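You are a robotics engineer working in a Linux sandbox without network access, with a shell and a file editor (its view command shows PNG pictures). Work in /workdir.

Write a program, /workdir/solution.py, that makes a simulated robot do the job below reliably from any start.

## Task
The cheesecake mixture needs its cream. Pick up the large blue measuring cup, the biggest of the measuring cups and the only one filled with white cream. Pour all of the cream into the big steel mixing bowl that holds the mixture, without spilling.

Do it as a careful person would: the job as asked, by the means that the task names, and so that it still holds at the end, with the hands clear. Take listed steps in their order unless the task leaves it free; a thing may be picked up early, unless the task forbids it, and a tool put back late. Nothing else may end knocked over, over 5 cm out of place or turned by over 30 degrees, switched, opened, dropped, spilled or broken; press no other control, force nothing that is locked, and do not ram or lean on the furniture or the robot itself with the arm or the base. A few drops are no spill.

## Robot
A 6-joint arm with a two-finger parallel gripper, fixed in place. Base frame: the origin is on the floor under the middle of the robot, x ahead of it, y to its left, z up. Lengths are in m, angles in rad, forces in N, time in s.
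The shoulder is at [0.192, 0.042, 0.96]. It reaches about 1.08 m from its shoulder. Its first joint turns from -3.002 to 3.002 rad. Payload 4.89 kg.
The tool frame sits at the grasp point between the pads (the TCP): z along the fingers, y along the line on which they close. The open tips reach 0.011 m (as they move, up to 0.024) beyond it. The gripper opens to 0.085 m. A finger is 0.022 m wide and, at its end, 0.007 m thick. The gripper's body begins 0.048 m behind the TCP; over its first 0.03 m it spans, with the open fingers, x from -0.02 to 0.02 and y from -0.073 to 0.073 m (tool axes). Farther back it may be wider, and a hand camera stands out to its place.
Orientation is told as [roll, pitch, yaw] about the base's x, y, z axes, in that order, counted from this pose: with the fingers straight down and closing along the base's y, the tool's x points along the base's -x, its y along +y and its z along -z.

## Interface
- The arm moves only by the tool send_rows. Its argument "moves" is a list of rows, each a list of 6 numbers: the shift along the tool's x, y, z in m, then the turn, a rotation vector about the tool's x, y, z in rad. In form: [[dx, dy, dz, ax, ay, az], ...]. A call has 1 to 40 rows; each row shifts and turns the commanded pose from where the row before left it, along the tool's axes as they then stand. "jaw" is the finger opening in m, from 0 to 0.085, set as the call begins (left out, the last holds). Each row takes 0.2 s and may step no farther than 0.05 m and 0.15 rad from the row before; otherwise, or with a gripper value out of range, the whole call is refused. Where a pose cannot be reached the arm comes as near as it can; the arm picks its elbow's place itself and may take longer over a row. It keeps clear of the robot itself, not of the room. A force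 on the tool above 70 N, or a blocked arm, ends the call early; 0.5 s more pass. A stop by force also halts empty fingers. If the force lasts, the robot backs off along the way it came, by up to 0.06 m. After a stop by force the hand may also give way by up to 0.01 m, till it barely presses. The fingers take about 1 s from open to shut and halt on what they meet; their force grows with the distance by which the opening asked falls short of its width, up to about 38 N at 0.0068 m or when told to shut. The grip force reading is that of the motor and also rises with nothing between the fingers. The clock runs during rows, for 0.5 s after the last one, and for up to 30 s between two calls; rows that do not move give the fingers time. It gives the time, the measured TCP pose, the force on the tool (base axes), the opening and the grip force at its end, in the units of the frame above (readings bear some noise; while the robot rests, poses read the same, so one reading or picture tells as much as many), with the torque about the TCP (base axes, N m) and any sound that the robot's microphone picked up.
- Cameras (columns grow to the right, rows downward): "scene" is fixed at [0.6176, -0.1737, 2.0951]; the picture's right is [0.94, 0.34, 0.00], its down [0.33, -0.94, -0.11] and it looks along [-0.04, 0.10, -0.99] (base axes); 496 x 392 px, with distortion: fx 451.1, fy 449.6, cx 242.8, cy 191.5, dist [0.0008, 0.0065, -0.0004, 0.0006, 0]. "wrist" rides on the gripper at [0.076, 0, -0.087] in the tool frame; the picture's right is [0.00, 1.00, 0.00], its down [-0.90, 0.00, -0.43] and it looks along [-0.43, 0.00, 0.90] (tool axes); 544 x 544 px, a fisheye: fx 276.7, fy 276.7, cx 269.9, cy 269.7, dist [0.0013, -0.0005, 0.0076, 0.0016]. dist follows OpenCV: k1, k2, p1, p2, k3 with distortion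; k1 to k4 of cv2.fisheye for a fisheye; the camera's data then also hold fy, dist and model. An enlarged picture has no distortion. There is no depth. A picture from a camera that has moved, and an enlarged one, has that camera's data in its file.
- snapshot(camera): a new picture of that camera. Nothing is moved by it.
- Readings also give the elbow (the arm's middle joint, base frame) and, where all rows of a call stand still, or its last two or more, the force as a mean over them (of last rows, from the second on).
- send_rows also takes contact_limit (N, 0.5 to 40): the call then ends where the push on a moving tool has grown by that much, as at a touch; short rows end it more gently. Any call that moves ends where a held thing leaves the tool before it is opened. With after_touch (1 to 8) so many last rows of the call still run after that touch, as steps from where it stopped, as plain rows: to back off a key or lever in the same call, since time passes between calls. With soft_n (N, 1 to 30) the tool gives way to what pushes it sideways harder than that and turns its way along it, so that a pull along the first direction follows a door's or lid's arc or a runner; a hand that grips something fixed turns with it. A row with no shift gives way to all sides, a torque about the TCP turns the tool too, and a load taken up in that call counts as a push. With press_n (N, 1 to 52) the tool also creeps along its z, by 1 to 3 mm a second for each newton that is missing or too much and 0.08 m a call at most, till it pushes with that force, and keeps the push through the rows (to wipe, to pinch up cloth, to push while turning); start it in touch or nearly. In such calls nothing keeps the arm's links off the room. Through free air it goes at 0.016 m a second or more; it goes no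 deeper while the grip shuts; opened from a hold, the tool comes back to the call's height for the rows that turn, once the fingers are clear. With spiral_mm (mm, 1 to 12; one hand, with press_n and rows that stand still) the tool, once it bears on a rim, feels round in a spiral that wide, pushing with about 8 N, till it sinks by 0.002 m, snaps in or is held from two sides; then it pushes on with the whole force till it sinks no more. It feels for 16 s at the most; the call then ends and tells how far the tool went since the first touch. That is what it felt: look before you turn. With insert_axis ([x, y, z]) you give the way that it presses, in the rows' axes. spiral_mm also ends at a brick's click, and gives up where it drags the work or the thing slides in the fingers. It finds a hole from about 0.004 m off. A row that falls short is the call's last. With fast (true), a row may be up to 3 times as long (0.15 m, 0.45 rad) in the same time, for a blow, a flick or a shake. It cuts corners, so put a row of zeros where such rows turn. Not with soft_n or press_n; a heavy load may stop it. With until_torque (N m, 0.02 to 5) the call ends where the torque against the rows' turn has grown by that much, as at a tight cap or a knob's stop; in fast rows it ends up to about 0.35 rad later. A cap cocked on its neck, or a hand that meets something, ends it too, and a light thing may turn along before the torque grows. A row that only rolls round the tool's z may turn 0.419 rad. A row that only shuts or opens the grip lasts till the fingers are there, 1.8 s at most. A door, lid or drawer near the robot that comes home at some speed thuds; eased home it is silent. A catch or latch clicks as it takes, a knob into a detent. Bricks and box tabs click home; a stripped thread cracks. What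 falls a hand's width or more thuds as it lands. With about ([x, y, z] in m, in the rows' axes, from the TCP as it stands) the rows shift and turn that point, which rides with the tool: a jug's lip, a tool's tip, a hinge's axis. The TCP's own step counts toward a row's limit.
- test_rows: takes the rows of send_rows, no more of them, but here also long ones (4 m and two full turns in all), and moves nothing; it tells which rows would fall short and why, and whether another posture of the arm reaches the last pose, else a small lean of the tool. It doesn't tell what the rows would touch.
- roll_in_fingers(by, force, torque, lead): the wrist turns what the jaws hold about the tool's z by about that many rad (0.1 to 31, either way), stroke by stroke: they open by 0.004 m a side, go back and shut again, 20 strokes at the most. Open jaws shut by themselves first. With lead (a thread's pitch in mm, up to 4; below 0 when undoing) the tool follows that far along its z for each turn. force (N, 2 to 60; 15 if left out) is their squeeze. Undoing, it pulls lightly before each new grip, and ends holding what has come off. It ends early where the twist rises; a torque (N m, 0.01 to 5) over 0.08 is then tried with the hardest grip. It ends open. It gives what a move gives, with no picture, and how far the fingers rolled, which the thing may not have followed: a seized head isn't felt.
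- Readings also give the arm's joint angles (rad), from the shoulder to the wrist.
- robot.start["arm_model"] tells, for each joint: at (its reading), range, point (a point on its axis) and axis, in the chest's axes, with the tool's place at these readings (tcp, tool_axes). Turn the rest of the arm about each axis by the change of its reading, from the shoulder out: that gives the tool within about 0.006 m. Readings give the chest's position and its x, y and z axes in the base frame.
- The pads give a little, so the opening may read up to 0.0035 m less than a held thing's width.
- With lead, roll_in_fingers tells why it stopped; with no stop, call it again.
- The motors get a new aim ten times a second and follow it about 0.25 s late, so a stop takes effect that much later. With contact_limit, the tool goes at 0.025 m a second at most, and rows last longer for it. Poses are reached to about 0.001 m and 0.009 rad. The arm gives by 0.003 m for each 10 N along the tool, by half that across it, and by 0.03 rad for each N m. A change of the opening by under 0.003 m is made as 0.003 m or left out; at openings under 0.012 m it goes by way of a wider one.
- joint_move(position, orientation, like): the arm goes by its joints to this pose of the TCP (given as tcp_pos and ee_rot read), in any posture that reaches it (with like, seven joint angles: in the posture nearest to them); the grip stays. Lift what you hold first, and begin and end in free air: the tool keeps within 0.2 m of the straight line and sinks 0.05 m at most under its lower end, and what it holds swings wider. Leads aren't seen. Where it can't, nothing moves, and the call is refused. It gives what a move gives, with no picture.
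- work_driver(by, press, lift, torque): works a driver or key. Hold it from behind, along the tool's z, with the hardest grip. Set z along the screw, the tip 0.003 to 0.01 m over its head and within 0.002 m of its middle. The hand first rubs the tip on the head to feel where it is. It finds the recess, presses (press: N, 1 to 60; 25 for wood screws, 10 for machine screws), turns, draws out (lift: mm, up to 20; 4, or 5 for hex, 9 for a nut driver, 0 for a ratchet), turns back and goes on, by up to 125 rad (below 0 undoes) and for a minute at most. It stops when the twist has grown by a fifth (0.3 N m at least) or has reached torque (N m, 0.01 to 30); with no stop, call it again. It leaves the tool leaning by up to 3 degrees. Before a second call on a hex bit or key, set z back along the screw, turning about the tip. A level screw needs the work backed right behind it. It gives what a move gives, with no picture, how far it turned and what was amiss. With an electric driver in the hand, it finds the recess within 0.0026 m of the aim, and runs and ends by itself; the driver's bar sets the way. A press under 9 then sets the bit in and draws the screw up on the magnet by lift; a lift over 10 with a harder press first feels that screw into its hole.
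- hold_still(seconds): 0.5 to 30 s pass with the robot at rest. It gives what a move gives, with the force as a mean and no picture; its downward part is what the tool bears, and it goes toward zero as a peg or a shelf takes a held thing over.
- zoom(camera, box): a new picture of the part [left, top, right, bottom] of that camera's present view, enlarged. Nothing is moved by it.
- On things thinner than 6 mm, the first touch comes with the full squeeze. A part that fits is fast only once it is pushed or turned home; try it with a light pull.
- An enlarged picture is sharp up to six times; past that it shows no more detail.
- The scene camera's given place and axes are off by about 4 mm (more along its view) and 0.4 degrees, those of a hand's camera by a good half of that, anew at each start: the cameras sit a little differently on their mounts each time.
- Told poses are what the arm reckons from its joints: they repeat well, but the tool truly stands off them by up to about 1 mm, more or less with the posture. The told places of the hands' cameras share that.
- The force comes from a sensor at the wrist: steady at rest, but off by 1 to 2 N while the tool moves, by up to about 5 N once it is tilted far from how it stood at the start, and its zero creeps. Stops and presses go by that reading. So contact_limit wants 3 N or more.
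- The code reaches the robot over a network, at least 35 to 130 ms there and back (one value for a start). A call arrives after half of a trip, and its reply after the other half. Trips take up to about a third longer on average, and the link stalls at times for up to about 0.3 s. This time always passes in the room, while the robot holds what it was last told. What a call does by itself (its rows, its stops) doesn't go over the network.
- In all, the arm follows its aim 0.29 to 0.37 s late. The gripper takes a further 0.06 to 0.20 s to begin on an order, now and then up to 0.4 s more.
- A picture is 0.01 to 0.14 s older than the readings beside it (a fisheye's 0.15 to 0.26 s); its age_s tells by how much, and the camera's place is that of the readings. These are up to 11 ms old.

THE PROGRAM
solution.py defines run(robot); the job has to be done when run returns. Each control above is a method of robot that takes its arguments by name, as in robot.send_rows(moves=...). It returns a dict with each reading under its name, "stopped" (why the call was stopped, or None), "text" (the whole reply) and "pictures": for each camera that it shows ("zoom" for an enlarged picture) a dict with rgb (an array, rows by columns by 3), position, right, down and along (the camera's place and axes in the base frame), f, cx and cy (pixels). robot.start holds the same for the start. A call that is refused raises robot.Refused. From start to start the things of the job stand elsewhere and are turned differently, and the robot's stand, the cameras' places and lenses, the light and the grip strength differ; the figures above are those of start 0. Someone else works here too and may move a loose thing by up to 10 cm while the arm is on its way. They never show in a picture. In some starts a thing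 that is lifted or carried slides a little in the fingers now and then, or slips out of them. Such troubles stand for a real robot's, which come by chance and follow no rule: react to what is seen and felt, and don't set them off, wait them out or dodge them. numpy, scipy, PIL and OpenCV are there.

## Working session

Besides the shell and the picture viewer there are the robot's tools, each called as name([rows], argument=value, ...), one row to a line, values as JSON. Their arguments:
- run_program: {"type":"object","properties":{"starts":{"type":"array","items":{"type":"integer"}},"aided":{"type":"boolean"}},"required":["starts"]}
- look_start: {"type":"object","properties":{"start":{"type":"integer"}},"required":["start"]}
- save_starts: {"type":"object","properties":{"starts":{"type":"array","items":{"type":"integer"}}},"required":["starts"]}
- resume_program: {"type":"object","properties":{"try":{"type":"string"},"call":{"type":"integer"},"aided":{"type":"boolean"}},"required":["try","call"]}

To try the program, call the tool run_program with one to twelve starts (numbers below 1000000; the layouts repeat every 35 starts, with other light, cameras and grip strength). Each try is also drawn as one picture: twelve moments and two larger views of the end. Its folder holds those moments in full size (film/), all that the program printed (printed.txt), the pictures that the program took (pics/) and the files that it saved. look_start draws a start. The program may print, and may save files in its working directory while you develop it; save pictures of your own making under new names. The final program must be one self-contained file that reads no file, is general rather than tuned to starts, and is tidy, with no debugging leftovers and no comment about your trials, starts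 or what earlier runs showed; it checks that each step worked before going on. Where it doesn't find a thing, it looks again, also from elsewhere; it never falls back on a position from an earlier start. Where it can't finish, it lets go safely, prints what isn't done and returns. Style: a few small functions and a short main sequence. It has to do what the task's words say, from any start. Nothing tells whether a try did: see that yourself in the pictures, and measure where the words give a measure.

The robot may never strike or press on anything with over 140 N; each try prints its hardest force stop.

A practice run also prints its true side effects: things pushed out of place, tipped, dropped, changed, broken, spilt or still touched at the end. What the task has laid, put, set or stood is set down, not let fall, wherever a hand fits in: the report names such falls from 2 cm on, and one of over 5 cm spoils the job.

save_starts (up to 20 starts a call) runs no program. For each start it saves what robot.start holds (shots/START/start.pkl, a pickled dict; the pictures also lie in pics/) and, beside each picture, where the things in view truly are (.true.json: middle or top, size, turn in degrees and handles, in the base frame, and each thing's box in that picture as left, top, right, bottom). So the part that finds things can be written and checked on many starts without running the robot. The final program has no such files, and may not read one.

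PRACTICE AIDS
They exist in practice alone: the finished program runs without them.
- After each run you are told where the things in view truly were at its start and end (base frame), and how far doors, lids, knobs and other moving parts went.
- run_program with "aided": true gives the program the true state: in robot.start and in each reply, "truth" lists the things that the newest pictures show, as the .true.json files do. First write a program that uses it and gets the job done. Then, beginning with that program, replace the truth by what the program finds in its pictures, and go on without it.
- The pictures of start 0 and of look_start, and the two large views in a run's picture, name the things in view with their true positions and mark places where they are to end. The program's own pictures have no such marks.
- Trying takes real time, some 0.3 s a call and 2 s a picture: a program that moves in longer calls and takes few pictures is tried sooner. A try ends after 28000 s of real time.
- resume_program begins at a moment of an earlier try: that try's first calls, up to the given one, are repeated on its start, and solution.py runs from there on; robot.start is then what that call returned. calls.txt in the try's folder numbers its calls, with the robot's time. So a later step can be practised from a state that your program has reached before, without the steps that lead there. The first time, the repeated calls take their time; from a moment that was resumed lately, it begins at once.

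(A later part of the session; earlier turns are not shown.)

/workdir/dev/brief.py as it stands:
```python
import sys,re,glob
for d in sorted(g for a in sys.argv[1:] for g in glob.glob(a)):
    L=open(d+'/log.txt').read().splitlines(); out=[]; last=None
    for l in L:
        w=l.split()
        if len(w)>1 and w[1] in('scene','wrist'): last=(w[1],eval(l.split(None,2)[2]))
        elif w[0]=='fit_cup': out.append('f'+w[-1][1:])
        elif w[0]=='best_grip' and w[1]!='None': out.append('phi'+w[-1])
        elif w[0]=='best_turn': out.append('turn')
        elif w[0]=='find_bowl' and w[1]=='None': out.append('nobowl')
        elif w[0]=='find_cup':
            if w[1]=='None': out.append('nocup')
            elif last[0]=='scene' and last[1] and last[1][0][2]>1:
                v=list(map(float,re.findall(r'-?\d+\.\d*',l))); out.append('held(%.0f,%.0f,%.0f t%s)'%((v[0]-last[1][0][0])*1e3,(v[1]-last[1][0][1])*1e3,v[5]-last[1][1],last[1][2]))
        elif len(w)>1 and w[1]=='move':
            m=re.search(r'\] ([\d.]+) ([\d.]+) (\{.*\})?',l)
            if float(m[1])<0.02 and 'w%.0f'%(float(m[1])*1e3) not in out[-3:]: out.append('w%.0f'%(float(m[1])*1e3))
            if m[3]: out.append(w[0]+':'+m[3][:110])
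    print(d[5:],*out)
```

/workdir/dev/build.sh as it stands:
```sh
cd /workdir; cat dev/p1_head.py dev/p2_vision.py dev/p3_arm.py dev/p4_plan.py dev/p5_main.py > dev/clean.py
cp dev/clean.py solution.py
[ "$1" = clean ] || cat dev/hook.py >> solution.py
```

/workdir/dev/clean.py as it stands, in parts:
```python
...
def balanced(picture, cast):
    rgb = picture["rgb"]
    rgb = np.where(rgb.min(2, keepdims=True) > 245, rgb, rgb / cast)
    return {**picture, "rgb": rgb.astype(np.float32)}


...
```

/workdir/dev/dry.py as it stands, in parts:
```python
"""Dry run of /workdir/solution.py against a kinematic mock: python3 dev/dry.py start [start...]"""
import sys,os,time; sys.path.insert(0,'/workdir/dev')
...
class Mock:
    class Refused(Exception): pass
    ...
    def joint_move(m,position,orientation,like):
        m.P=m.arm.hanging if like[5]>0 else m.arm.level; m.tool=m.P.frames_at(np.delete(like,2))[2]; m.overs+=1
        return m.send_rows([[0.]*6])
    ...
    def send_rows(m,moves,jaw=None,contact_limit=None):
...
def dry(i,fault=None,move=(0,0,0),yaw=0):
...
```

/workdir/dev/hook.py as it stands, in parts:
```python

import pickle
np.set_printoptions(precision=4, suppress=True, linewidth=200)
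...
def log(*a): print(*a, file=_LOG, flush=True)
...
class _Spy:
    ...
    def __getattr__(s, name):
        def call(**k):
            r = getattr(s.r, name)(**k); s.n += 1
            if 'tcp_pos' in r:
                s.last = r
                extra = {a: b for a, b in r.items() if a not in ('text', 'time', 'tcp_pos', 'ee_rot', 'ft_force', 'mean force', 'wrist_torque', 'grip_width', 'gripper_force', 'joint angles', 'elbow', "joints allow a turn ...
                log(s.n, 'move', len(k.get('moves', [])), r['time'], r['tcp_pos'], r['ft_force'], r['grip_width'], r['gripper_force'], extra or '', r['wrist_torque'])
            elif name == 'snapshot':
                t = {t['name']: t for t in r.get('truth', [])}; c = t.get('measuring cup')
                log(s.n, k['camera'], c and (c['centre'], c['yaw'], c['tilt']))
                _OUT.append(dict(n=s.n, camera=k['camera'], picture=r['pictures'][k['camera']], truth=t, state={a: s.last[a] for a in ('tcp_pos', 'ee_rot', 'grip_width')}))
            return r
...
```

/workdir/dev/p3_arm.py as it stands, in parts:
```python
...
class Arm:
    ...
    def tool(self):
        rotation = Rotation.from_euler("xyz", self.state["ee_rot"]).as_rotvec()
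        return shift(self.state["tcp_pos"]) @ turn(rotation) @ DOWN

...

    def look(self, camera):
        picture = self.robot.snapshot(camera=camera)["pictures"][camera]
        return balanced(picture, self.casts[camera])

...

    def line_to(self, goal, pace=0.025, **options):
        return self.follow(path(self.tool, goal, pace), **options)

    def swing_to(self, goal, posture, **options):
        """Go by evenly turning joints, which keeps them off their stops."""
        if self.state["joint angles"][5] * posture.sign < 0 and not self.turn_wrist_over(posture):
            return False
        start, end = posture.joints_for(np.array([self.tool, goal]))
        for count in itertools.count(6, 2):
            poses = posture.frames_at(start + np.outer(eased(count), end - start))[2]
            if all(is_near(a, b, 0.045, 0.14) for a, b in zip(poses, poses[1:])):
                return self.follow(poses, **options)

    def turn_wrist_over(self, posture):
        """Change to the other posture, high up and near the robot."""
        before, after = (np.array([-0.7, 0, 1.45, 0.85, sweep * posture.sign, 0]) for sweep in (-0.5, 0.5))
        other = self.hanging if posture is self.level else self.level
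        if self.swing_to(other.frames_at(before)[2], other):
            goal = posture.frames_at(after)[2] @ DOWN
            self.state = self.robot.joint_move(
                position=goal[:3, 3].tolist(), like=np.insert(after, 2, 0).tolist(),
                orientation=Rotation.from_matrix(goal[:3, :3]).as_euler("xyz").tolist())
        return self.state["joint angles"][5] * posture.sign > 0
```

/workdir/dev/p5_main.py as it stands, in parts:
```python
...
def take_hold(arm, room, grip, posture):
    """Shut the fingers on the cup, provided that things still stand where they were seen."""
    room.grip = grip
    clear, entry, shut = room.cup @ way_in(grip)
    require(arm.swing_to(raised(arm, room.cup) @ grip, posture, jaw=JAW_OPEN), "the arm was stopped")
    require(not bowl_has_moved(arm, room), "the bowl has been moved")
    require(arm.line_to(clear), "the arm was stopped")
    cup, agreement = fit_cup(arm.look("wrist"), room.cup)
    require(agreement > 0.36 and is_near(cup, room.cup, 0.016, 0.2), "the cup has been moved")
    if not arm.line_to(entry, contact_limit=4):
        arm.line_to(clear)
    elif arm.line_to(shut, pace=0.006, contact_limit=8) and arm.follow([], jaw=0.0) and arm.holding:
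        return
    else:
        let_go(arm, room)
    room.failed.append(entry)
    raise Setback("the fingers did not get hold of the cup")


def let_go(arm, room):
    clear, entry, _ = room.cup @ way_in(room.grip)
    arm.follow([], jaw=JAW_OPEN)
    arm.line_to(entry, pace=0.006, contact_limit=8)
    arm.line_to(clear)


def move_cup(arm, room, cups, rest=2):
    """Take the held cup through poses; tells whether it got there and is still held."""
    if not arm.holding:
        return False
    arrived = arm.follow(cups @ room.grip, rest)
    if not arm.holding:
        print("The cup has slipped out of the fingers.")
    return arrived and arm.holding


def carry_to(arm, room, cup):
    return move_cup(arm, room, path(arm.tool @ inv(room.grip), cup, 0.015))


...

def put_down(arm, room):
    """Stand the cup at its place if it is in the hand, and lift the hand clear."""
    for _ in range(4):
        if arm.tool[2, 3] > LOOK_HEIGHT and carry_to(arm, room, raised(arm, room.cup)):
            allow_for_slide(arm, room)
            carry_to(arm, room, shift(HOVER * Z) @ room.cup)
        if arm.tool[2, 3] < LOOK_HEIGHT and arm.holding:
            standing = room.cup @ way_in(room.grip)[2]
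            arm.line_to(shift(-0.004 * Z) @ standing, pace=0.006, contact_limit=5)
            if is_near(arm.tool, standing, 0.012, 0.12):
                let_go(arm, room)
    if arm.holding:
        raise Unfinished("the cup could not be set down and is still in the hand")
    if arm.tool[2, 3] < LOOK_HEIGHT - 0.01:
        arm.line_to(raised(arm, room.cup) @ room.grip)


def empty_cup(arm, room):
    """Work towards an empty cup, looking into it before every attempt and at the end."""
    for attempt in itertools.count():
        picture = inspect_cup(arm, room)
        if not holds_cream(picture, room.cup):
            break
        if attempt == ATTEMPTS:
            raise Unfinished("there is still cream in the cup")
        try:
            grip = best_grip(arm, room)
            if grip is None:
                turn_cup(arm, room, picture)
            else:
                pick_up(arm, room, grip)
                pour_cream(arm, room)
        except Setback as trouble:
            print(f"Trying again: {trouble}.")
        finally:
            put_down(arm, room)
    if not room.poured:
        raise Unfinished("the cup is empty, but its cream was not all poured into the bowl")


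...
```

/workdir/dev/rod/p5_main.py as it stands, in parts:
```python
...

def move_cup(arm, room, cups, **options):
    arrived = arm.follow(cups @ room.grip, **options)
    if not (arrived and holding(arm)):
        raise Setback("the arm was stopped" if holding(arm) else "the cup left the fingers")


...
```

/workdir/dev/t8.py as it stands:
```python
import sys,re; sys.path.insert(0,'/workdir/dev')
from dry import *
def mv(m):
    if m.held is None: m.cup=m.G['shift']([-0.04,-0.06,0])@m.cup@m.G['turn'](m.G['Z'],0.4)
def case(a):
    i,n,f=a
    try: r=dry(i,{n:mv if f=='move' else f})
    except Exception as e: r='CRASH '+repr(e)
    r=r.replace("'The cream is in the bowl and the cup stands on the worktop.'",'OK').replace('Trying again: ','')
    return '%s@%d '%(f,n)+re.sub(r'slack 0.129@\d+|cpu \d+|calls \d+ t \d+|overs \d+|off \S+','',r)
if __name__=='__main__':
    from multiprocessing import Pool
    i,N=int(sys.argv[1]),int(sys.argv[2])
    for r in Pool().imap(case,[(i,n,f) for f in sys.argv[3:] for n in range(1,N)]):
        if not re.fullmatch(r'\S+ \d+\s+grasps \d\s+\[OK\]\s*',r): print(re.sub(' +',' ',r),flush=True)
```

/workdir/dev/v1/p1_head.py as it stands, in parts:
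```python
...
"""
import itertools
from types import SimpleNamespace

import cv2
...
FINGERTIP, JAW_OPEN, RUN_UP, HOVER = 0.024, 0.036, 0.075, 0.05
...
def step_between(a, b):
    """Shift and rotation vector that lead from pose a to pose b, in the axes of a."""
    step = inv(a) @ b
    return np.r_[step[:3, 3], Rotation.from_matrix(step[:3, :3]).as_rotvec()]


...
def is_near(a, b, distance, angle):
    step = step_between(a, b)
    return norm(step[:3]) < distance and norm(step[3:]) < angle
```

```bash
cd /workdir && python3 - <<'EOF'
p='dev/p3_arm.py'; s=open(p).read()
a=s.index('    def look(self'); b=s.index('    def line_to')
s=s[:a]+'''    def insist(self, control, **arguments):
        """Use a control that may safely be repeated, and repeat it if the call fails."""
        for _ in range(3):
            with suppress(self.robot.Refused):
                return control(**arguments)
        return control(**arguments)

    def look(self, camera):
        picture = self.insist(self.robot.snapshot, camera=camera)["pictures"][camera]
        return balanced(picture, self.casts[camera])

    def send(self, poses, **options):
        """Pass through up to 40 poses; after a failed call, go on from where the tool then is."""
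        for _ in range(5):
            rows = [step_between(a, b).tolist() for a, b in zip([self.tool, *poses], poses)]
            try:
                self.state = self.robot.send_rows(moves=rows, **options)
                return not self.state["stopped"] and is_near(self.tool, poses[-1], 0.006, 0.05)
            except self.robot.Refused:
                self.state = self.insist(self.robot.hold_still, seconds=0.5)
                poses = poses[norm(poses - self.tool, axis=(1, 2)).argmin():]
        return False

    def follow(self, poses, rest=1, per_call=40, **options):
        poses = np.array([*poses, *[poses[-1]] * rest])
        return all(self.send(poses[first:first + per_call], **options)
                   for first in range(0, len(poses), per_call))

    def set_jaw(self, width):
        return self.send(self.tool[None], jaw=width)

'''+s[b:]
s=s.replace("is_near(a, b, 0.045, 0.14)","is_near(a, b, 0.04, 0.125)")
s=s.replace('''self.state = self.robot.joint_move(
                position=goal[:3, 3].tolist(), like=np.insert(after, 2, 0).tolist(),
                orientation=Rotation.from_matrix(goal[:3, :3]).as_euler("xyz").tolist())''','''self.state = self.insist(
                self.robot.joint_move, position=goal[:3, 3].tolist(),
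                orientation=Rotation.from_matrix(goal[:3, :3]).as_euler("xyz").tolist(),
                like=np.insert(after, 2, 0).tolist())''')
open(p,'w').write(s)
p='dev/p1_head.py'; s=open(p).read()
s=s.replace("import itertools\n","import itertools\nfrom contextlib import suppress\n")
open(p,'w').write(s)
p='dev/p5_main.py'; s=open(p).read()
s=s.replace("arm.follow([], jaw=0.0)","arm.set_jaw(0.0)").replace("arm.follow([], jaw=JAW_OPEN)","arm.set_jaw(JAW_OPEN)")
s=s.replace("def move_cup(arm, room, cups, rest=2):","def move_cup(arm, room, cups, **options):").replace("arm.follow(cups @ room.grip, rest)","arm.follow(cups @ room.grip, **options)").replace("cup, 0.015))","cup, 0.015), rest=2)")
s=s.replace('''        finally:
            put_down(arm, room)
''','''        put_down(arm, room)
''')
open(p,'w').write(s)
p='dev/hook.py'; s=open(p).read()
s=s.replace("import pickle","import pickle, time")
s=s.replace("            r = getattr(s.r, name)(**k); s.n += 1\n",'''            t0 = time.time()
            try: r = getattr(s.r, name)(**k)
            except s.Refused as e: log(s.n, 'REFUSED', name, e, 'wall=%.0f' % (time.time() - t0)); raise
            s.n += 1
''').replace("r['wrist_torque'])","r['wrist_torque'], 'wall=%.0f' % (time.time() - t0))")
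open(p,'w').write(s)
p='dev/dry.py'; s=open(p).read()
s=s.replace("                stop=f\n","                if f=='break': raise m.Refused('broken off')\n                stop=f\n")
open(p,'w').write(s)
p='dev/brief.py'; s=open(p).read()
s=s.replace("        elif w[0]=='fit_cup'","        elif w[1]=='REFUSED': out.append('REFUSED@'+w[0]+' '+w[-1])\n        elif w[0]=='fit_cup'").replace("out.append(w[0]+':'+m[3][:110])","out.append(w[0]+':'+('touch' if 'as was asked' in m[3] else m[3][:90]))").replace("print(d[5:],*out)","print(d[5:],*out,'wall',sorted(map(int,re.findall(r'wall=(\\d+)',' '.join(L))))[-3:])")
open(p,'w').write(s)
EOF
sh dev/build.sh; python3 dev/dry.py 1 25;  timeout 500 python3 dev/t8.py 0 42 break refuse
```

```text
1 calls 27 t 121 grasps 1 overs 2  off 0.00  slack 0.129@25 carton 0.024@9 ['The cream is in the bowl and the cup stands on the worktop.'] cpu 2
25 calls 40 t 165 grasps 2 overs 2  off 0.16  slack 0.129@38 carton 0.025@9 ['The cream is in the bowl and the cup stands on the worktop.'] cpu 4
```

run_program(starts=[105,106,111,112,114,115,116,117,118,119,120,122], aided=true)

```text
start 105: the program ran to its end; ended at 182 s after 54 calls; force stops 0; side effects: none; picture: runs/019_start105/film.png
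truly, at the start (base frame, m): measuring cup middle [0.845, -0.254, 0.928], turned 13.0 degrees; steel mixing bowl middle [0.822, 0.154, 0.973], turned -90.0 degrees
truly, at the end (base frame, m): measuring cup middle [0.803, -0.221, 0.928], turned 86.0 degrees; steel mixing bowl middle [0.822, 0.154, 0.973], turned -90.0 degrees; back right ring key middle [0.744, 0.007, 0.903], slid to -0.0 (shut 0.0, open 0.002); hob minus key middle [0.744, -0.03, 0.903], slid to -0.0 (shut 0.0, open 0.002); front right ring key middle [0.744, 0.033, 0.903], slid to -0.0 (shut 0.0, open 0.002); hob plus key middle [0.744, -0.058, 0.903], slid to -0.0 (shut 0.0, open 0.002); back left ring key middle [0.744, 0.059, 0.903], slid to -0.0 (shut 0.0, open 0.002); front left ring key middle [0.744, 0.085, 0.903], slid to -0.0 (shut 0.0, open 0.002)
truly, parts that move: back right ring key slides from 0 (shut) to 2 (open) mm: -0 at the start, -0 to -0 on the way, -0 at the end; hob minus key slides from 0 (shut) to 2 (open) mm: -0 at the start, -0 to -0 on the way, -0 at the end; hob plus key slides from 0 (shut) to 2 (open) mm: -0 at the start, -0 to -0 on the way, -0 at the end; hob power key slides from 0 (shut) to 2 (open) mm: -0 at the start, -0 to -0 on the way, -0 at the end; kitchen scale tare button slides from 0 (shut) to 2 (open) mm: -0 at the start, -0 to -0 on the way, -0 at the end; top baking drawer slides from 0 (shut) to 380 (open) mm: 0 at the start, 0 to 0 on the way, 0 at the end; front right ring key slides from 0 (shut) to 2 (open) mm: -0 at the start, -0 to -0 on the way, -0 at the end; back left ring key slides from 0 (shut) to 2 (open) mm: -0 at the start, -0 to -0 on the way, -0 at the end
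The cream is in the bowl and the cup stands on the worktop.

start 106: the program ran to its end; ended at 135 s after 37 calls; force stops 0; side effects: none; picture: runs/019_start106/film.png
truly, at the start (base frame, m): measuring cup middle [0.935, -0.248, 0.928], turned 177.0 degrees; steel mixing bowl middle [0.822, 0.204, 0.973], turned -90.0 degrees
truly, at the end (base frame, m): measuring cup middle [0.923, -0.27, 0.928], turned 174.0 degrees; steel mixing bowl middle [0.822, 0.204, 0.973], turned -90.0 degrees
truly, parts that move: cooker hood high fan button slides from 0 (shut) to 2 (open) mm: -0 at the start, -0 to -0 on the way, -0 at the end; cooker hood low fan button slides from 0 (shut) to 2 (open) mm: -0 at the start, -0 to -0 on the way, -0 at the end; cooker hood light button slides from 0 (shut) to 2 (open) mm: -0 at the start, -0 to -0 on the way, -0 at the end; hob plus key slides from 0 (shut) to 2 (open) mm: -0 at the start, -0 to -0 on the way, -0 at the end; hob minus key slides from 0 (shut) to 2 (open) mm: -0 at the start, -0 to -0 on the way, -0 at the end; hob power key slides from 0 (shut) to 2 (open) mm: -0 at the start, -0 to -0 on the way, -0 at the end; back right ring key slides from 0 (shut) to 2 (open) mm: -0 at the start, -0 to -0 on the way, -0 at the end; front right ring key slides from 0 (shut) to 2 (open) mm: -0 at the start, -0 to -0 on the way, -0 at the end
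The cream is in the bowl and the cup stands on the worktop.

start 111: the program ran to its end; ended at 136 s after 37 calls; force stops 0; side effects: none; picture: runs/019_start111/film.png
truly, at the start (base frame, m): measuring cup middle [0.845, -0.362, 0.928], turned 56.0 degrees; steel mixing bowl middle [0.823, 0.104, 0.973], turned -90.0 degrees; beater middle [0.756, 0.209, 1.057], turned 19.0 degrees
truly, at the end (base frame, m): measuring cup middle [0.846, -0.367, 0.928], turned 50.0 degrees; steel mixing bowl middle [0.823, 0.104, 0.973], turned -90.0 degrees; beater middle [0.756, 0.209, 1.057], turned 19.0 degrees; beater middle [0.79, 0.221, 1.057], turned 19.0 degrees; hand mixer middle [0.733, 0.328, 1.002], turned -71.0 degrees; front left ring key middle [0.744, 0.035, 0.903], slid to -0.0 (shut 0.0, open 0.002); back left ring key middle [0.744, 0.009, 0.903], slid to -0.0 (shut 0.0, open 0.002); front right ring key middle [0.744, -0.017, 0.903], slid to -0.0 (shut 0.0, open 0.002)
truly, parts that move: back left ring key slides from 0 (shut) to 2 (open) mm: -0 at the start, -0 to -0 on the way, -0 at the end; front right ring key slides from 0 (shut) to 2 (open) mm: -0 at the start, -0 to -0 on the way, -0 at the end; cooker hood light button slides from 0 (shut) to 2 (open) mm: -0 at the start, -0 to -0 on the way, -0 at the end; cooker hood low fan button slides from 0 (shut) to 2 (open) mm: -0 at the start, -0 to -0 on the way, -0 at the end; cooker hood high fan button slides from 0 (shut) to 2 (open) mm: -0 at the start, -0 to -0 on the way, -0 at the end; back right ring key slides from 0 (shut) to 2 (open) mm: -0 at the start, -0 to -0 on the way, -0 at the end; hob minus key slides from 0 (shut) to 2 (open) mm: -0 at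 the start, -0 to -0 on the way, -0 at the end; hob plus key slides from 0 (shut) to 2 (open) mm: -0 at the start, -0 to -0 on the way, -0 at the end
The cream is in the bowl and the cup stands on the worktop.

start 112: the program ran to its end; ended at 127 s after 37 calls; force stops 0; side effects: none; picture: runs/019_start112/film.png
truly, at the start (base frame, m): measuring cup middle [0.893, -0.357, 0.928], turned -124.0 degrees; steel mixing bowl middle [0.823, 0.154, 0.973], turned -90.0 degrees
truly, at the end (base frame, m): measuring cup middle [0.9, -0.362, 0.928], turned -119.0 degrees; steel mixing bowl middle [0.823, 0.154, 0.973], turned -90.0 degrees
truly, parts that move: cooker hood low fan button slides from 0 (shut) to 2 (open) mm: -0 at the start, -0 to -0 on the way, -0 at the end; cooker hood high fan button slides from 0 (shut) to 2 (open) mm: -0 at the start, -0 to -0 on the way, -0 at the end; cooker hood light button slides from 0 (shut) to 2 (open) mm: -0 at the start, -0 to -0 on the way, -0 at the end; back right ring key slides from 0 (shut) to 2 (open) mm: -0 at the start, -0 to -0 on the way, -0 at the end; front right ring key slides from 0 (shut) to 2 (open) mm: -0 at the start, -0 to -0 on the way, -0 at the end; hob minus key slides from 0 (shut) to 2 (open) mm: -0 at the start, -0 to -0 on the way, -0 at the end; hob plus key slides from 0 (shut) to 2 (open) mm: -0 at the start, -0 to -0 on the way, -0 at the end; hob power key slides from 0 (shut) to 2 (open) mm: -0 at the start, -0 to -0 on the way, -0 at the end
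The cream is in the bowl and the cup stands on the worktop.

start 114: the program ran to its end; ended at 132 s after 37 calls; force stops 0; side effects: none; picture: runs/019_start114/film.png
truly, at the start (base frame, m): measuring cup middle [0.87, -0.347, 0.928], turned 42.0 degrees; steel mixing bowl middle [0.823, 0.154, 0.973], turned -90.0 degrees
truly, at the end (base frame, m): measuring cup middle [0.873, -0.352, 0.928], turned 38.0 degrees; steel mixing bowl middle [0.823, 0.154, 0.973], turned -90.0 degrees; back right ring key middle [0.744, 0.007, 0.903], slid to -0.0 (shut 0.0, open 0.002); hob minus key middle [0.744, -0.03, 0.903], slid to -0.0 (shut 0.0, open 0.002); front right ring key middle [0.744, 0.033, 0.903], slid to -0.0 (shut 0.0, open 0.002); hob plus key middle [0.744, -0.058, 0.903], slid to -0.0 (shut 0.0, open 0.002); back left ring key middle [0.744, 0.059, 0.903], slid to -0.0 (shut 0.0, open 0.002); hob power key middle [0.744, -0.095, 0.903], slid to -0.0 (shut 0.0, open 0.002)
truly, parts that move: back right ring key slides from 0 (shut) to 2 (open) mm: -0 at the start, -0 to -0 on the way, -0 at the end; hob minus key slides from 0 (shut) to 2 (open) mm: -0 at the start, -0 to -0 on the way, -0 at the end; front right ring key slides from 0 (shut) to 2 (open) mm: -0 at the start, -0 to -0 on the way, -0 at the end; hob plus key slides from 0 (shut) to 2 (open) mm: -0 at the start, -0 to -0 on the way, -0 at the end; back left ring key slides from 0 (shut) to 2 (open) mm: -0 at the start, -0 to -0 on the way, -0 at the end; hob power key slides from 0 (shut) to 2 (open) mm: -0 at the start, -0 to -0 on the way, -0 at the end; front left ring key slides from 0 (shut) to 2 (open) mm: -0 at the start, -0 to -0 on the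 way, -0 at the end; cooker hood low fan button slides from 0 (shut) to 2 (open) mm: -0 at the start, -0 to -0 on the way, -0 at the end
The cream is in the bowl and the cup stands on the worktop.

start 115: the program ran to its end; ended at 137 s after 37 calls; force stops 0; side effects: none; picture: runs/019_start115/film.png
truly, at the start (base frame, m): measuring cup middle [0.833, -0.215, 0.928], turned 138.0 degrees; steel mixing bowl middle [0.823, 0.204, 0.973], turned -90.0 degrees
truly, at the end (base frame, m): measuring cup middle [0.845, -0.214, 0.928], turned 132.0 degrees; steel mixing bowl middle [0.823, 0.204, 0.973], turned -90.0 degrees; beater middle [0.756, 0.309, 1.057], turned 19.0 degrees
truly, parts that move: cooker hood high fan button slides from 0 (shut) to 2 (open) mm: -0 at the start, -0 to -0 on the way, -0 at the end; cooker hood low fan button slides from 0 (shut) to 2 (open) mm: -0 at the start, -0 to -0 on the way, -0 at the end; cooker hood light button slides from 0 (shut) to 2 (open) mm: -0 at the start, -0 to -0 on the way, -0 at the end; hob plus key slides from 0 (shut) to 2 (open) mm: -0 at the start, -0 to -0 on the way, -0 at the end; hob minus key slides from 0 (shut) to 2 (open) mm: -0 at the start, -0 to -0 on the way, -0 at the end; hob power key slides from 0 (shut) to 2 (open) mm: -0 at the start, -0 to -0 on the way, -0 at the end; back right ring key slides from 0 (shut) to 2 (open) mm: -0 at the start, -0 to -0 on the way, -0 at the end; front right ring key slides from 0 (shut) to 2 (open) mm: -0 at the start, -0 to -0 on the way, -0 at the end
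The cream is in the bowl and the cup stands on the worktop.

start 116: the program ran to its end; ended at 175 s after 53 calls; force stops 0; side effects: none; picture: runs/019_start116/film.png
truly, at the start (base frame, m): measuring cup middle [0.96, -0.137, 0.928], turned 35.0 degrees; steel mixing bowl middle [0.722, 0.254, 0.973], turned -90.0 degrees; cooker hood high fan button middle [0.667, 0.065, 1.63], slid to -0.0 (shut 0.0, open 0.002); cooker hood low fan button middle [0.667, 0.1, 1.63], slid to -0.0 (shut 0.0, open 0.002)
truly, at the end (base frame, m): measuring cup middle [0.931, -0.127, 0.928], turned 78.0 degrees; steel mixing bowl middle [0.722, 0.254, 0.973], turned -90.0 degrees; hob plus key middle [0.644, 0.042, 0.903], slid to -0.0 (shut 0.0, open 0.002); hob power key middle [0.644, 0.005, 0.903], slid to -0.0 (shut 0.0, open 0.002); hob minus key middle [0.644, 0.07, 0.903], slid to -0.0 (shut 0.0, open 0.002); back right ring key middle [0.644, 0.107, 0.903], slid to -0.0 (shut 0.0, open 0.002); front right ring key middle [0.644, 0.133, 0.903], slid to -0.0 (shut 0.0, open 0.002); back left ring key middle [0.644, 0.159, 0.903], slid to -0.0 (shut 0.0, open 0.002); front left ring key middle [0.644, 0.185, 0.903], slid to -0.0 (shut 0.0, open 0.002); beater middle [0.656, 0.359, 1.057], turned 19.0 degrees; top baking drawer middle [0.495, -0.135, 0.756], slid to 0.0 (shut 0.0, open 0.38)
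truly, parts that move: cooker hood high fan button slides from 0 (shut) to 2 (open) mm: -0 at the start, -0 to -0 on the way, -0 at the end; cooker hood low fan button slides from 0 (shut) to 2 (open) mm: -0 at the start, -0 to -0 on the way, -0 at the end; hob plus key slides from 0 (shut) to 2 (open) mm: -0 at the start, -0 to -0 on the way, -0 at the end; hob power key slides from 0 (shut) to 2 (open) mm: -0 at the start, -0 to -0 on the way, -0 at the end; hob minus key slides from 0 (shut) to 2 (open) mm: -0 at the start, -0 to -0 on the way, -0 at the end; back right ring key slides from 0 (shut) to 2 (open) mm: -0 at the start, -0 to -0 on the way, -0 at the end; front right ring key slides from 0 (shut) to 2 (open) mm: -0 at the start, -0 to -0 on the way, -0 at the end; back left ring key slides from 0 (shut) to 2 (open) mm: -0 at the start, -0 to -0 on the way, -0 at the end
The cream is in the bowl and the cup stands on the worktop.

start 117: the program ran to its end; ended at 184 s after 53 calls; force stops 0; side effects: none; picture: runs/019_start117/film.png
truly, at the start (base frame, m): measuring cup middle [0.96, -0.139, 0.928], turned 20.0 degrees; steel mixing bowl middle [0.722, 0.254, 0.973], turned -90.0 degrees
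truly, at the end (base frame, m): measuring cup middle [0.93, -0.116, 0.928], turned 76.0 degrees; steel mixing bowl middle [0.722, 0.254, 0.973], turned -90.0 degrees; silicone spatula middle [0.59, -0.28, 0.906], turned -90.0 degrees; hob power key middle [0.644, 0.005, 0.903], slid to -0.0 (shut 0.0, open 0.002); hob plus key middle [0.644, 0.042, 0.903], slid to -0.0 (shut 0.0, open 0.002); top baking drawer middle [0.495, -0.135, 0.756], slid to 0.0 (shut 0.0, open 0.38); hob minus key middle [0.644, 0.07, 0.903], slid to -0.0 (shut 0.0, open 0.002)
truly, parts that move: hob power key slides from 0 (shut) to 2 (open) mm: -0 at the start, -0 to -0 on the way, -0 at the end; hob plus key slides from 0 (shut) to 2 (open) mm: -0 at the start, -0 to -0 on the way, -0 at the end; top baking drawer slides from 0 (shut) to 380 (open) mm: 0 at the start, 0 to 0 on the way, 0 at the end; hob minus key slides from 0 (shut) to 2 (open) mm: -0 at the start, -0 to -0 on the way, -0 at the end; back right ring key slides from 0 (shut) to 2 (open) mm: -0 at the start, -0 to -0 on the way, -0 at the end; front right ring key slides from 0 (shut) to 2 (open) mm: -0 at the start, -0 to -0 on the way, -0 at the end; back left ring key slides from 0 (shut) to 2 (open) mm: -0 at the start, -0 to -0 on the way, -0 at the end; cooker hood high fan button slides from 0 (shut) to 2 (open) mm: -0 at the start, -0 to -0 on the way, -0 at the end
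The cream is in the bowl and the cup stands on the worktop.

start 118: the program ran to its end; ended at 131 s after 37 calls; force stops 0; side effects: none; picture: runs/019_start118/film.png
truly, at the start (base frame, m): measuring cup middle [0.892, -0.211, 0.928], turned -134.0 degrees; steel mixing bowl middle [0.823, 0.204, 0.973], turned -90.0 degrees
truly, at the end (base frame, m): measuring cup middle [0.898, -0.214, 0.928], turned -129.0 degrees; steel mixing bowl middle [0.823, 0.204, 0.973], turned -90.0 degrees; beater middle [0.756, 0.309, 1.057], turned 19.0 degrees
truly, parts that move: cooker hood high fan button slides from 0 (shut) to 2 (open) mm: -0 at the start, -0 to -0 on the way, -0 at the end; cooker hood low fan button slides from 0 (shut) to 2 (open) mm: -0 at the start, -0 to -0 on the way, -0 at the end; cooker hood light button slides from 0 (shut) to 2 (open) mm: -0 at the start, -0 to -0 on the way, -0 at the end; hob plus key slides from 0 (shut) to 2 (open) mm: -0 at the start, -0 to -0 on the way, -0 at the end; hob minus key slides from 0 (shut) to 2 (open) mm: -0 at the start, -0 to -0 on the way, -0 at the end; hob power key slides from 0 (shut) to 2 (open) mm: -0 at the start, -0 to -0 on the way, -0 at the end; back right ring key slides from 0 (shut) to 2 (open) mm: -0 at the start, -0 to -0 on the way, -0 at the end; front right ring key slides from 0 (shut) to 2 (open) mm: -0 at the start, -0 to -0 on the way, -0 at the end
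The cream is in the bowl and the cup stands on the worktop.

start 119: the program ran to its end; ended at 131 s after 37 calls; force stops 0; side effects: none; picture: runs/019_start119/film.png
truly, at the start (base frame, m): measuring cup middle [0.839, -0.345, 0.928], turned 160.0 degrees; steel mixing bowl middle [0.822, 0.154, 0.973], turned -90.0 degrees
truly, at the end (base frame, m): measuring cup middle [0.845, -0.352, 0.928], turned 164.0 degrees; steel mixing bowl middle [0.822, 0.154, 0.973], turned -90.0 degrees; hob power key middle [0.744, -0.095, 0.903], slid to -0.0 (shut 0.0, open 0.002)
truly, parts that move: hob power key slides from 0 (shut) to 2 (open) mm: -0 at the start, -0 to -0 on the way, -0 at the end; cooker hood low fan button slides from 0 (shut) to 2 (open) mm: -0 at the start, -0 to -0 on the way, -0 at the end; cooker hood high fan button slides from 0 (shut) to 2 (open) mm: -0 at the start, -0 to -0 on the way, -0 at the end; cooker hood light button slides from 0 (shut) to 2 (open) mm: -0 at the start, -0 to -0 on the way, -0 at the end; back right ring key slides from 0 (shut) to 2 (open) mm: -0 at the start, -0 to -0 on the way, -0 at the end; front right ring key slides from 0 (shut) to 2 (open) mm: -0 at the start, -0 to -0 on the way, -0 at the end; hob minus key slides from 0 (shut) to 2 (open) mm: -0 at the start, -0 to -0 on the way, -0 at the end; back left ring key slides from 0 (shut) to 2 (open) mm: -0 at the start, -0 to -0 on the way, -0 at the end
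The cream is in the bowl and the cup stands on the worktop.

start 120: the program ran to its end; ended at 134 s after 37 calls; force stops 0; side effects: none; picture: runs/019_start120/film.png
truly, at the start (base frame, m): measuring cup middle [0.917, -0.184, 0.928], turned -159.0 degrees; steel mixing bowl middle [0.773, 0.204, 0.973], turned -90.0 degrees
truly, at the end (base frame, m): measuring cup middle [0.926, -0.195, 0.928], turned -172.0 degrees; steel mixing bowl middle [0.773, 0.204, 0.973], turned -90.0 degrees; silicone spatula middle [0.64, -0.33, 0.906], turned -90.0 degrees; hob power key middle [0.694, -0.045, 0.903], slid to -0.0 (shut 0.0, open 0.002); top baking drawer middle [0.545, -0.185, 0.756], slid to 0.0 (shut 0.0, open 0.38); hob plus key middle [0.694, -0.008, 0.903], slid to -0.0 (shut 0.0, open 0.002)
truly, parts that move: hob power key slides from 0 (shut) to 2 (open) mm: -0 at the start, -0 to -0 on the way, -0 at the end; top baking drawer slides from 0 (shut) to 380 (open) mm: 0 at the start, 0 to 0 on the way, 0 at the end; hob plus key slides from 0 (shut) to 2 (open) mm: -0 at the start, -0 to -0 on the way, -0 at the end; cooker hood high fan button slides from 0 (shut) to 2 (open) mm: -0 at the start, -0 to -0 on the way, -0 at the end; cooker hood low fan button slides from 0 (shut) to 2 (open) mm: -0 at the start, -0 to -0 on the way, -0 at the end; cooker hood light button slides from 0 (shut) to 2 (open) mm: -0 at the start, -0 to -0 on the way, -0 at the end; hob minus key slides from 0 (shut) to 2 (open) mm: -0 at the start, -0 to -0 on the way, -0 at the end; back right ring key slides from 0 (shut) to 2 (open) mm: -0 at the start, -0 to -0 on the way, -0 at the end
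The cream is in the bowl and the cup stands on the worktop.

start 122: the program ran to its end; ended at 142 s after 39 calls; force stops 0; side effects: none; picture: runs/019_start122/film.png
truly, at the start (base frame, m): measuring cup middle [0.816, -0.226, 0.928], turned 139.0 degrees; steel mixing bowl middle [0.773, 0.154, 0.973], turned -90.0 degrees
truly, at the end (base frame, m): measuring cup middle [0.824, -0.221, 0.928], turned 129.0 degrees; steel mixing bowl middle [0.773, 0.154, 0.973], turned -90.0 degrees; beater middle [0.706, 0.259, 1.057], turned 19.0 degrees; beater middle [0.74, 0.271, 1.057], turned 19.0 degrees; beater eject button middle [0.663, 0.435, 1.062], slid to -0.0 (shut 0.0, open 0.005); hand mixer middle [0.683, 0.378, 1.002], turned -71.0 degrees; front left ring key middle [0.694, 0.085, 0.903], slid to -0.0 (shut 0.0, open 0.002); mixer speed switch middle [0.661, 0.441, 1.014], slid to -0.0 (shut 0.0, open 0.021); back left ring key middle [0.694, 0.059, 0.903], slid to -0.0 (shut 0.0, open 0.002)
truly, parts that move: beater eject button slides from 0 (shut) to 5 (open) mm: -0 at the start, -0 to -0 on the way, -0 at the end; mixer speed switch slides from 0 (shut) to 21 (open) mm: -0 at the start, -0 to -0 on the way, -0 at the end; back left ring key slides from 0 (shut) to 2 (open) mm: -0 at the start, -0 to -0 on the way, -0 at the end; front right ring key slides from 0 (shut) to 2 (open) mm: -0 at the start, -0 to -0 on the way, -0 at the end; back right ring key slides from 0 (shut) to 2 (open) mm: -0 at the start, -0 to -0 on the way, -0 at the end; hob minus key slides from 0 (shut) to 2 (open) mm: -0 at the start, -0 to -0 on the way, -0 at the end; hob plus key slides from 0 (shut) to 2 (open) mm: -0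 at the start, -0 to -0 on the way, -0 at the end; hob power key slides from 0 (shut) to 2 (open) mm: -0 at the start, -0 to -0 on the way, -0 at the end
The cream is in the bowl and the cup stands on the worktop.
```

```bash
cd /workdir && python3 dev/brief.py 'runs/019*' | head -150
```

```text
019_start105 f.95 turn f.61 w3 15:touch f.88 phi75 f.64 w7 held(11,-5,-1 t2) held(12,-5,-1 t1) f.88 wall [43, 243, 301]
019_start106 f.87 phi-45 f.59 w7 w6 held(1,3,0 t0) held(3,3,-1 t0) f.86 wall [32, 239, 302]
019_start111 f.85 phi75 f.53 w7 held(-1,-3,-1 t2) held(-2,1,-2 t1) w6 w7 f.83 wall [27, 245, 330]
019_start112 f.90 phi-65 f.65 w7 held(-1,4,3 t1) held(-1,4,3 t0) f.87 wall [33, 241, 326]
019_start114 f.89 phi85 f.50 w7 held(-3,6,-1 t2) held(-2,6,-1 t1) f.87 wall [54, 254, 315]
019_start115 f.87 phi45 f.58 w7 held(-7,2,-4 t0) held(-5,-0,-1 t0) f.87 wall [36, 261, 317]
019_start116 f.93 turn f.80 w4 15:touch f.87 phi85 f.66 w7 held(-6,3,1 t2) w6 held(-6,6,1 t3) f.85 wall [33, 220, 306]
019_start117 f.95 turn f.78 w4 15:touch f.88 phi85 f.66 w7 nocup nocup f.86 wall [40, 244, 333]
019_start118 f.90 phi-65 f.64 w7 held(3,4,2 t1) held(4,4,-1 t0) f.86 wall [30, 245, 350]
019_start119 f.88 phi-35 f.52 w7 held(-5,-1,2 t3) held(-4,0,2 t2) f.87 wall [46, 209, 311]
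019_start120 f.87 phi-55 f.73 w7 held(5,6,2 t3) held(6,4,0 t2) 28:touch f.81 wall [25, 261, 324]
019_start122 nocup f.85 phi45 f.58 w7 held(3,8,2 t0) held(4,7,-1 t0) f.89 wall [31, 243, 317]
```

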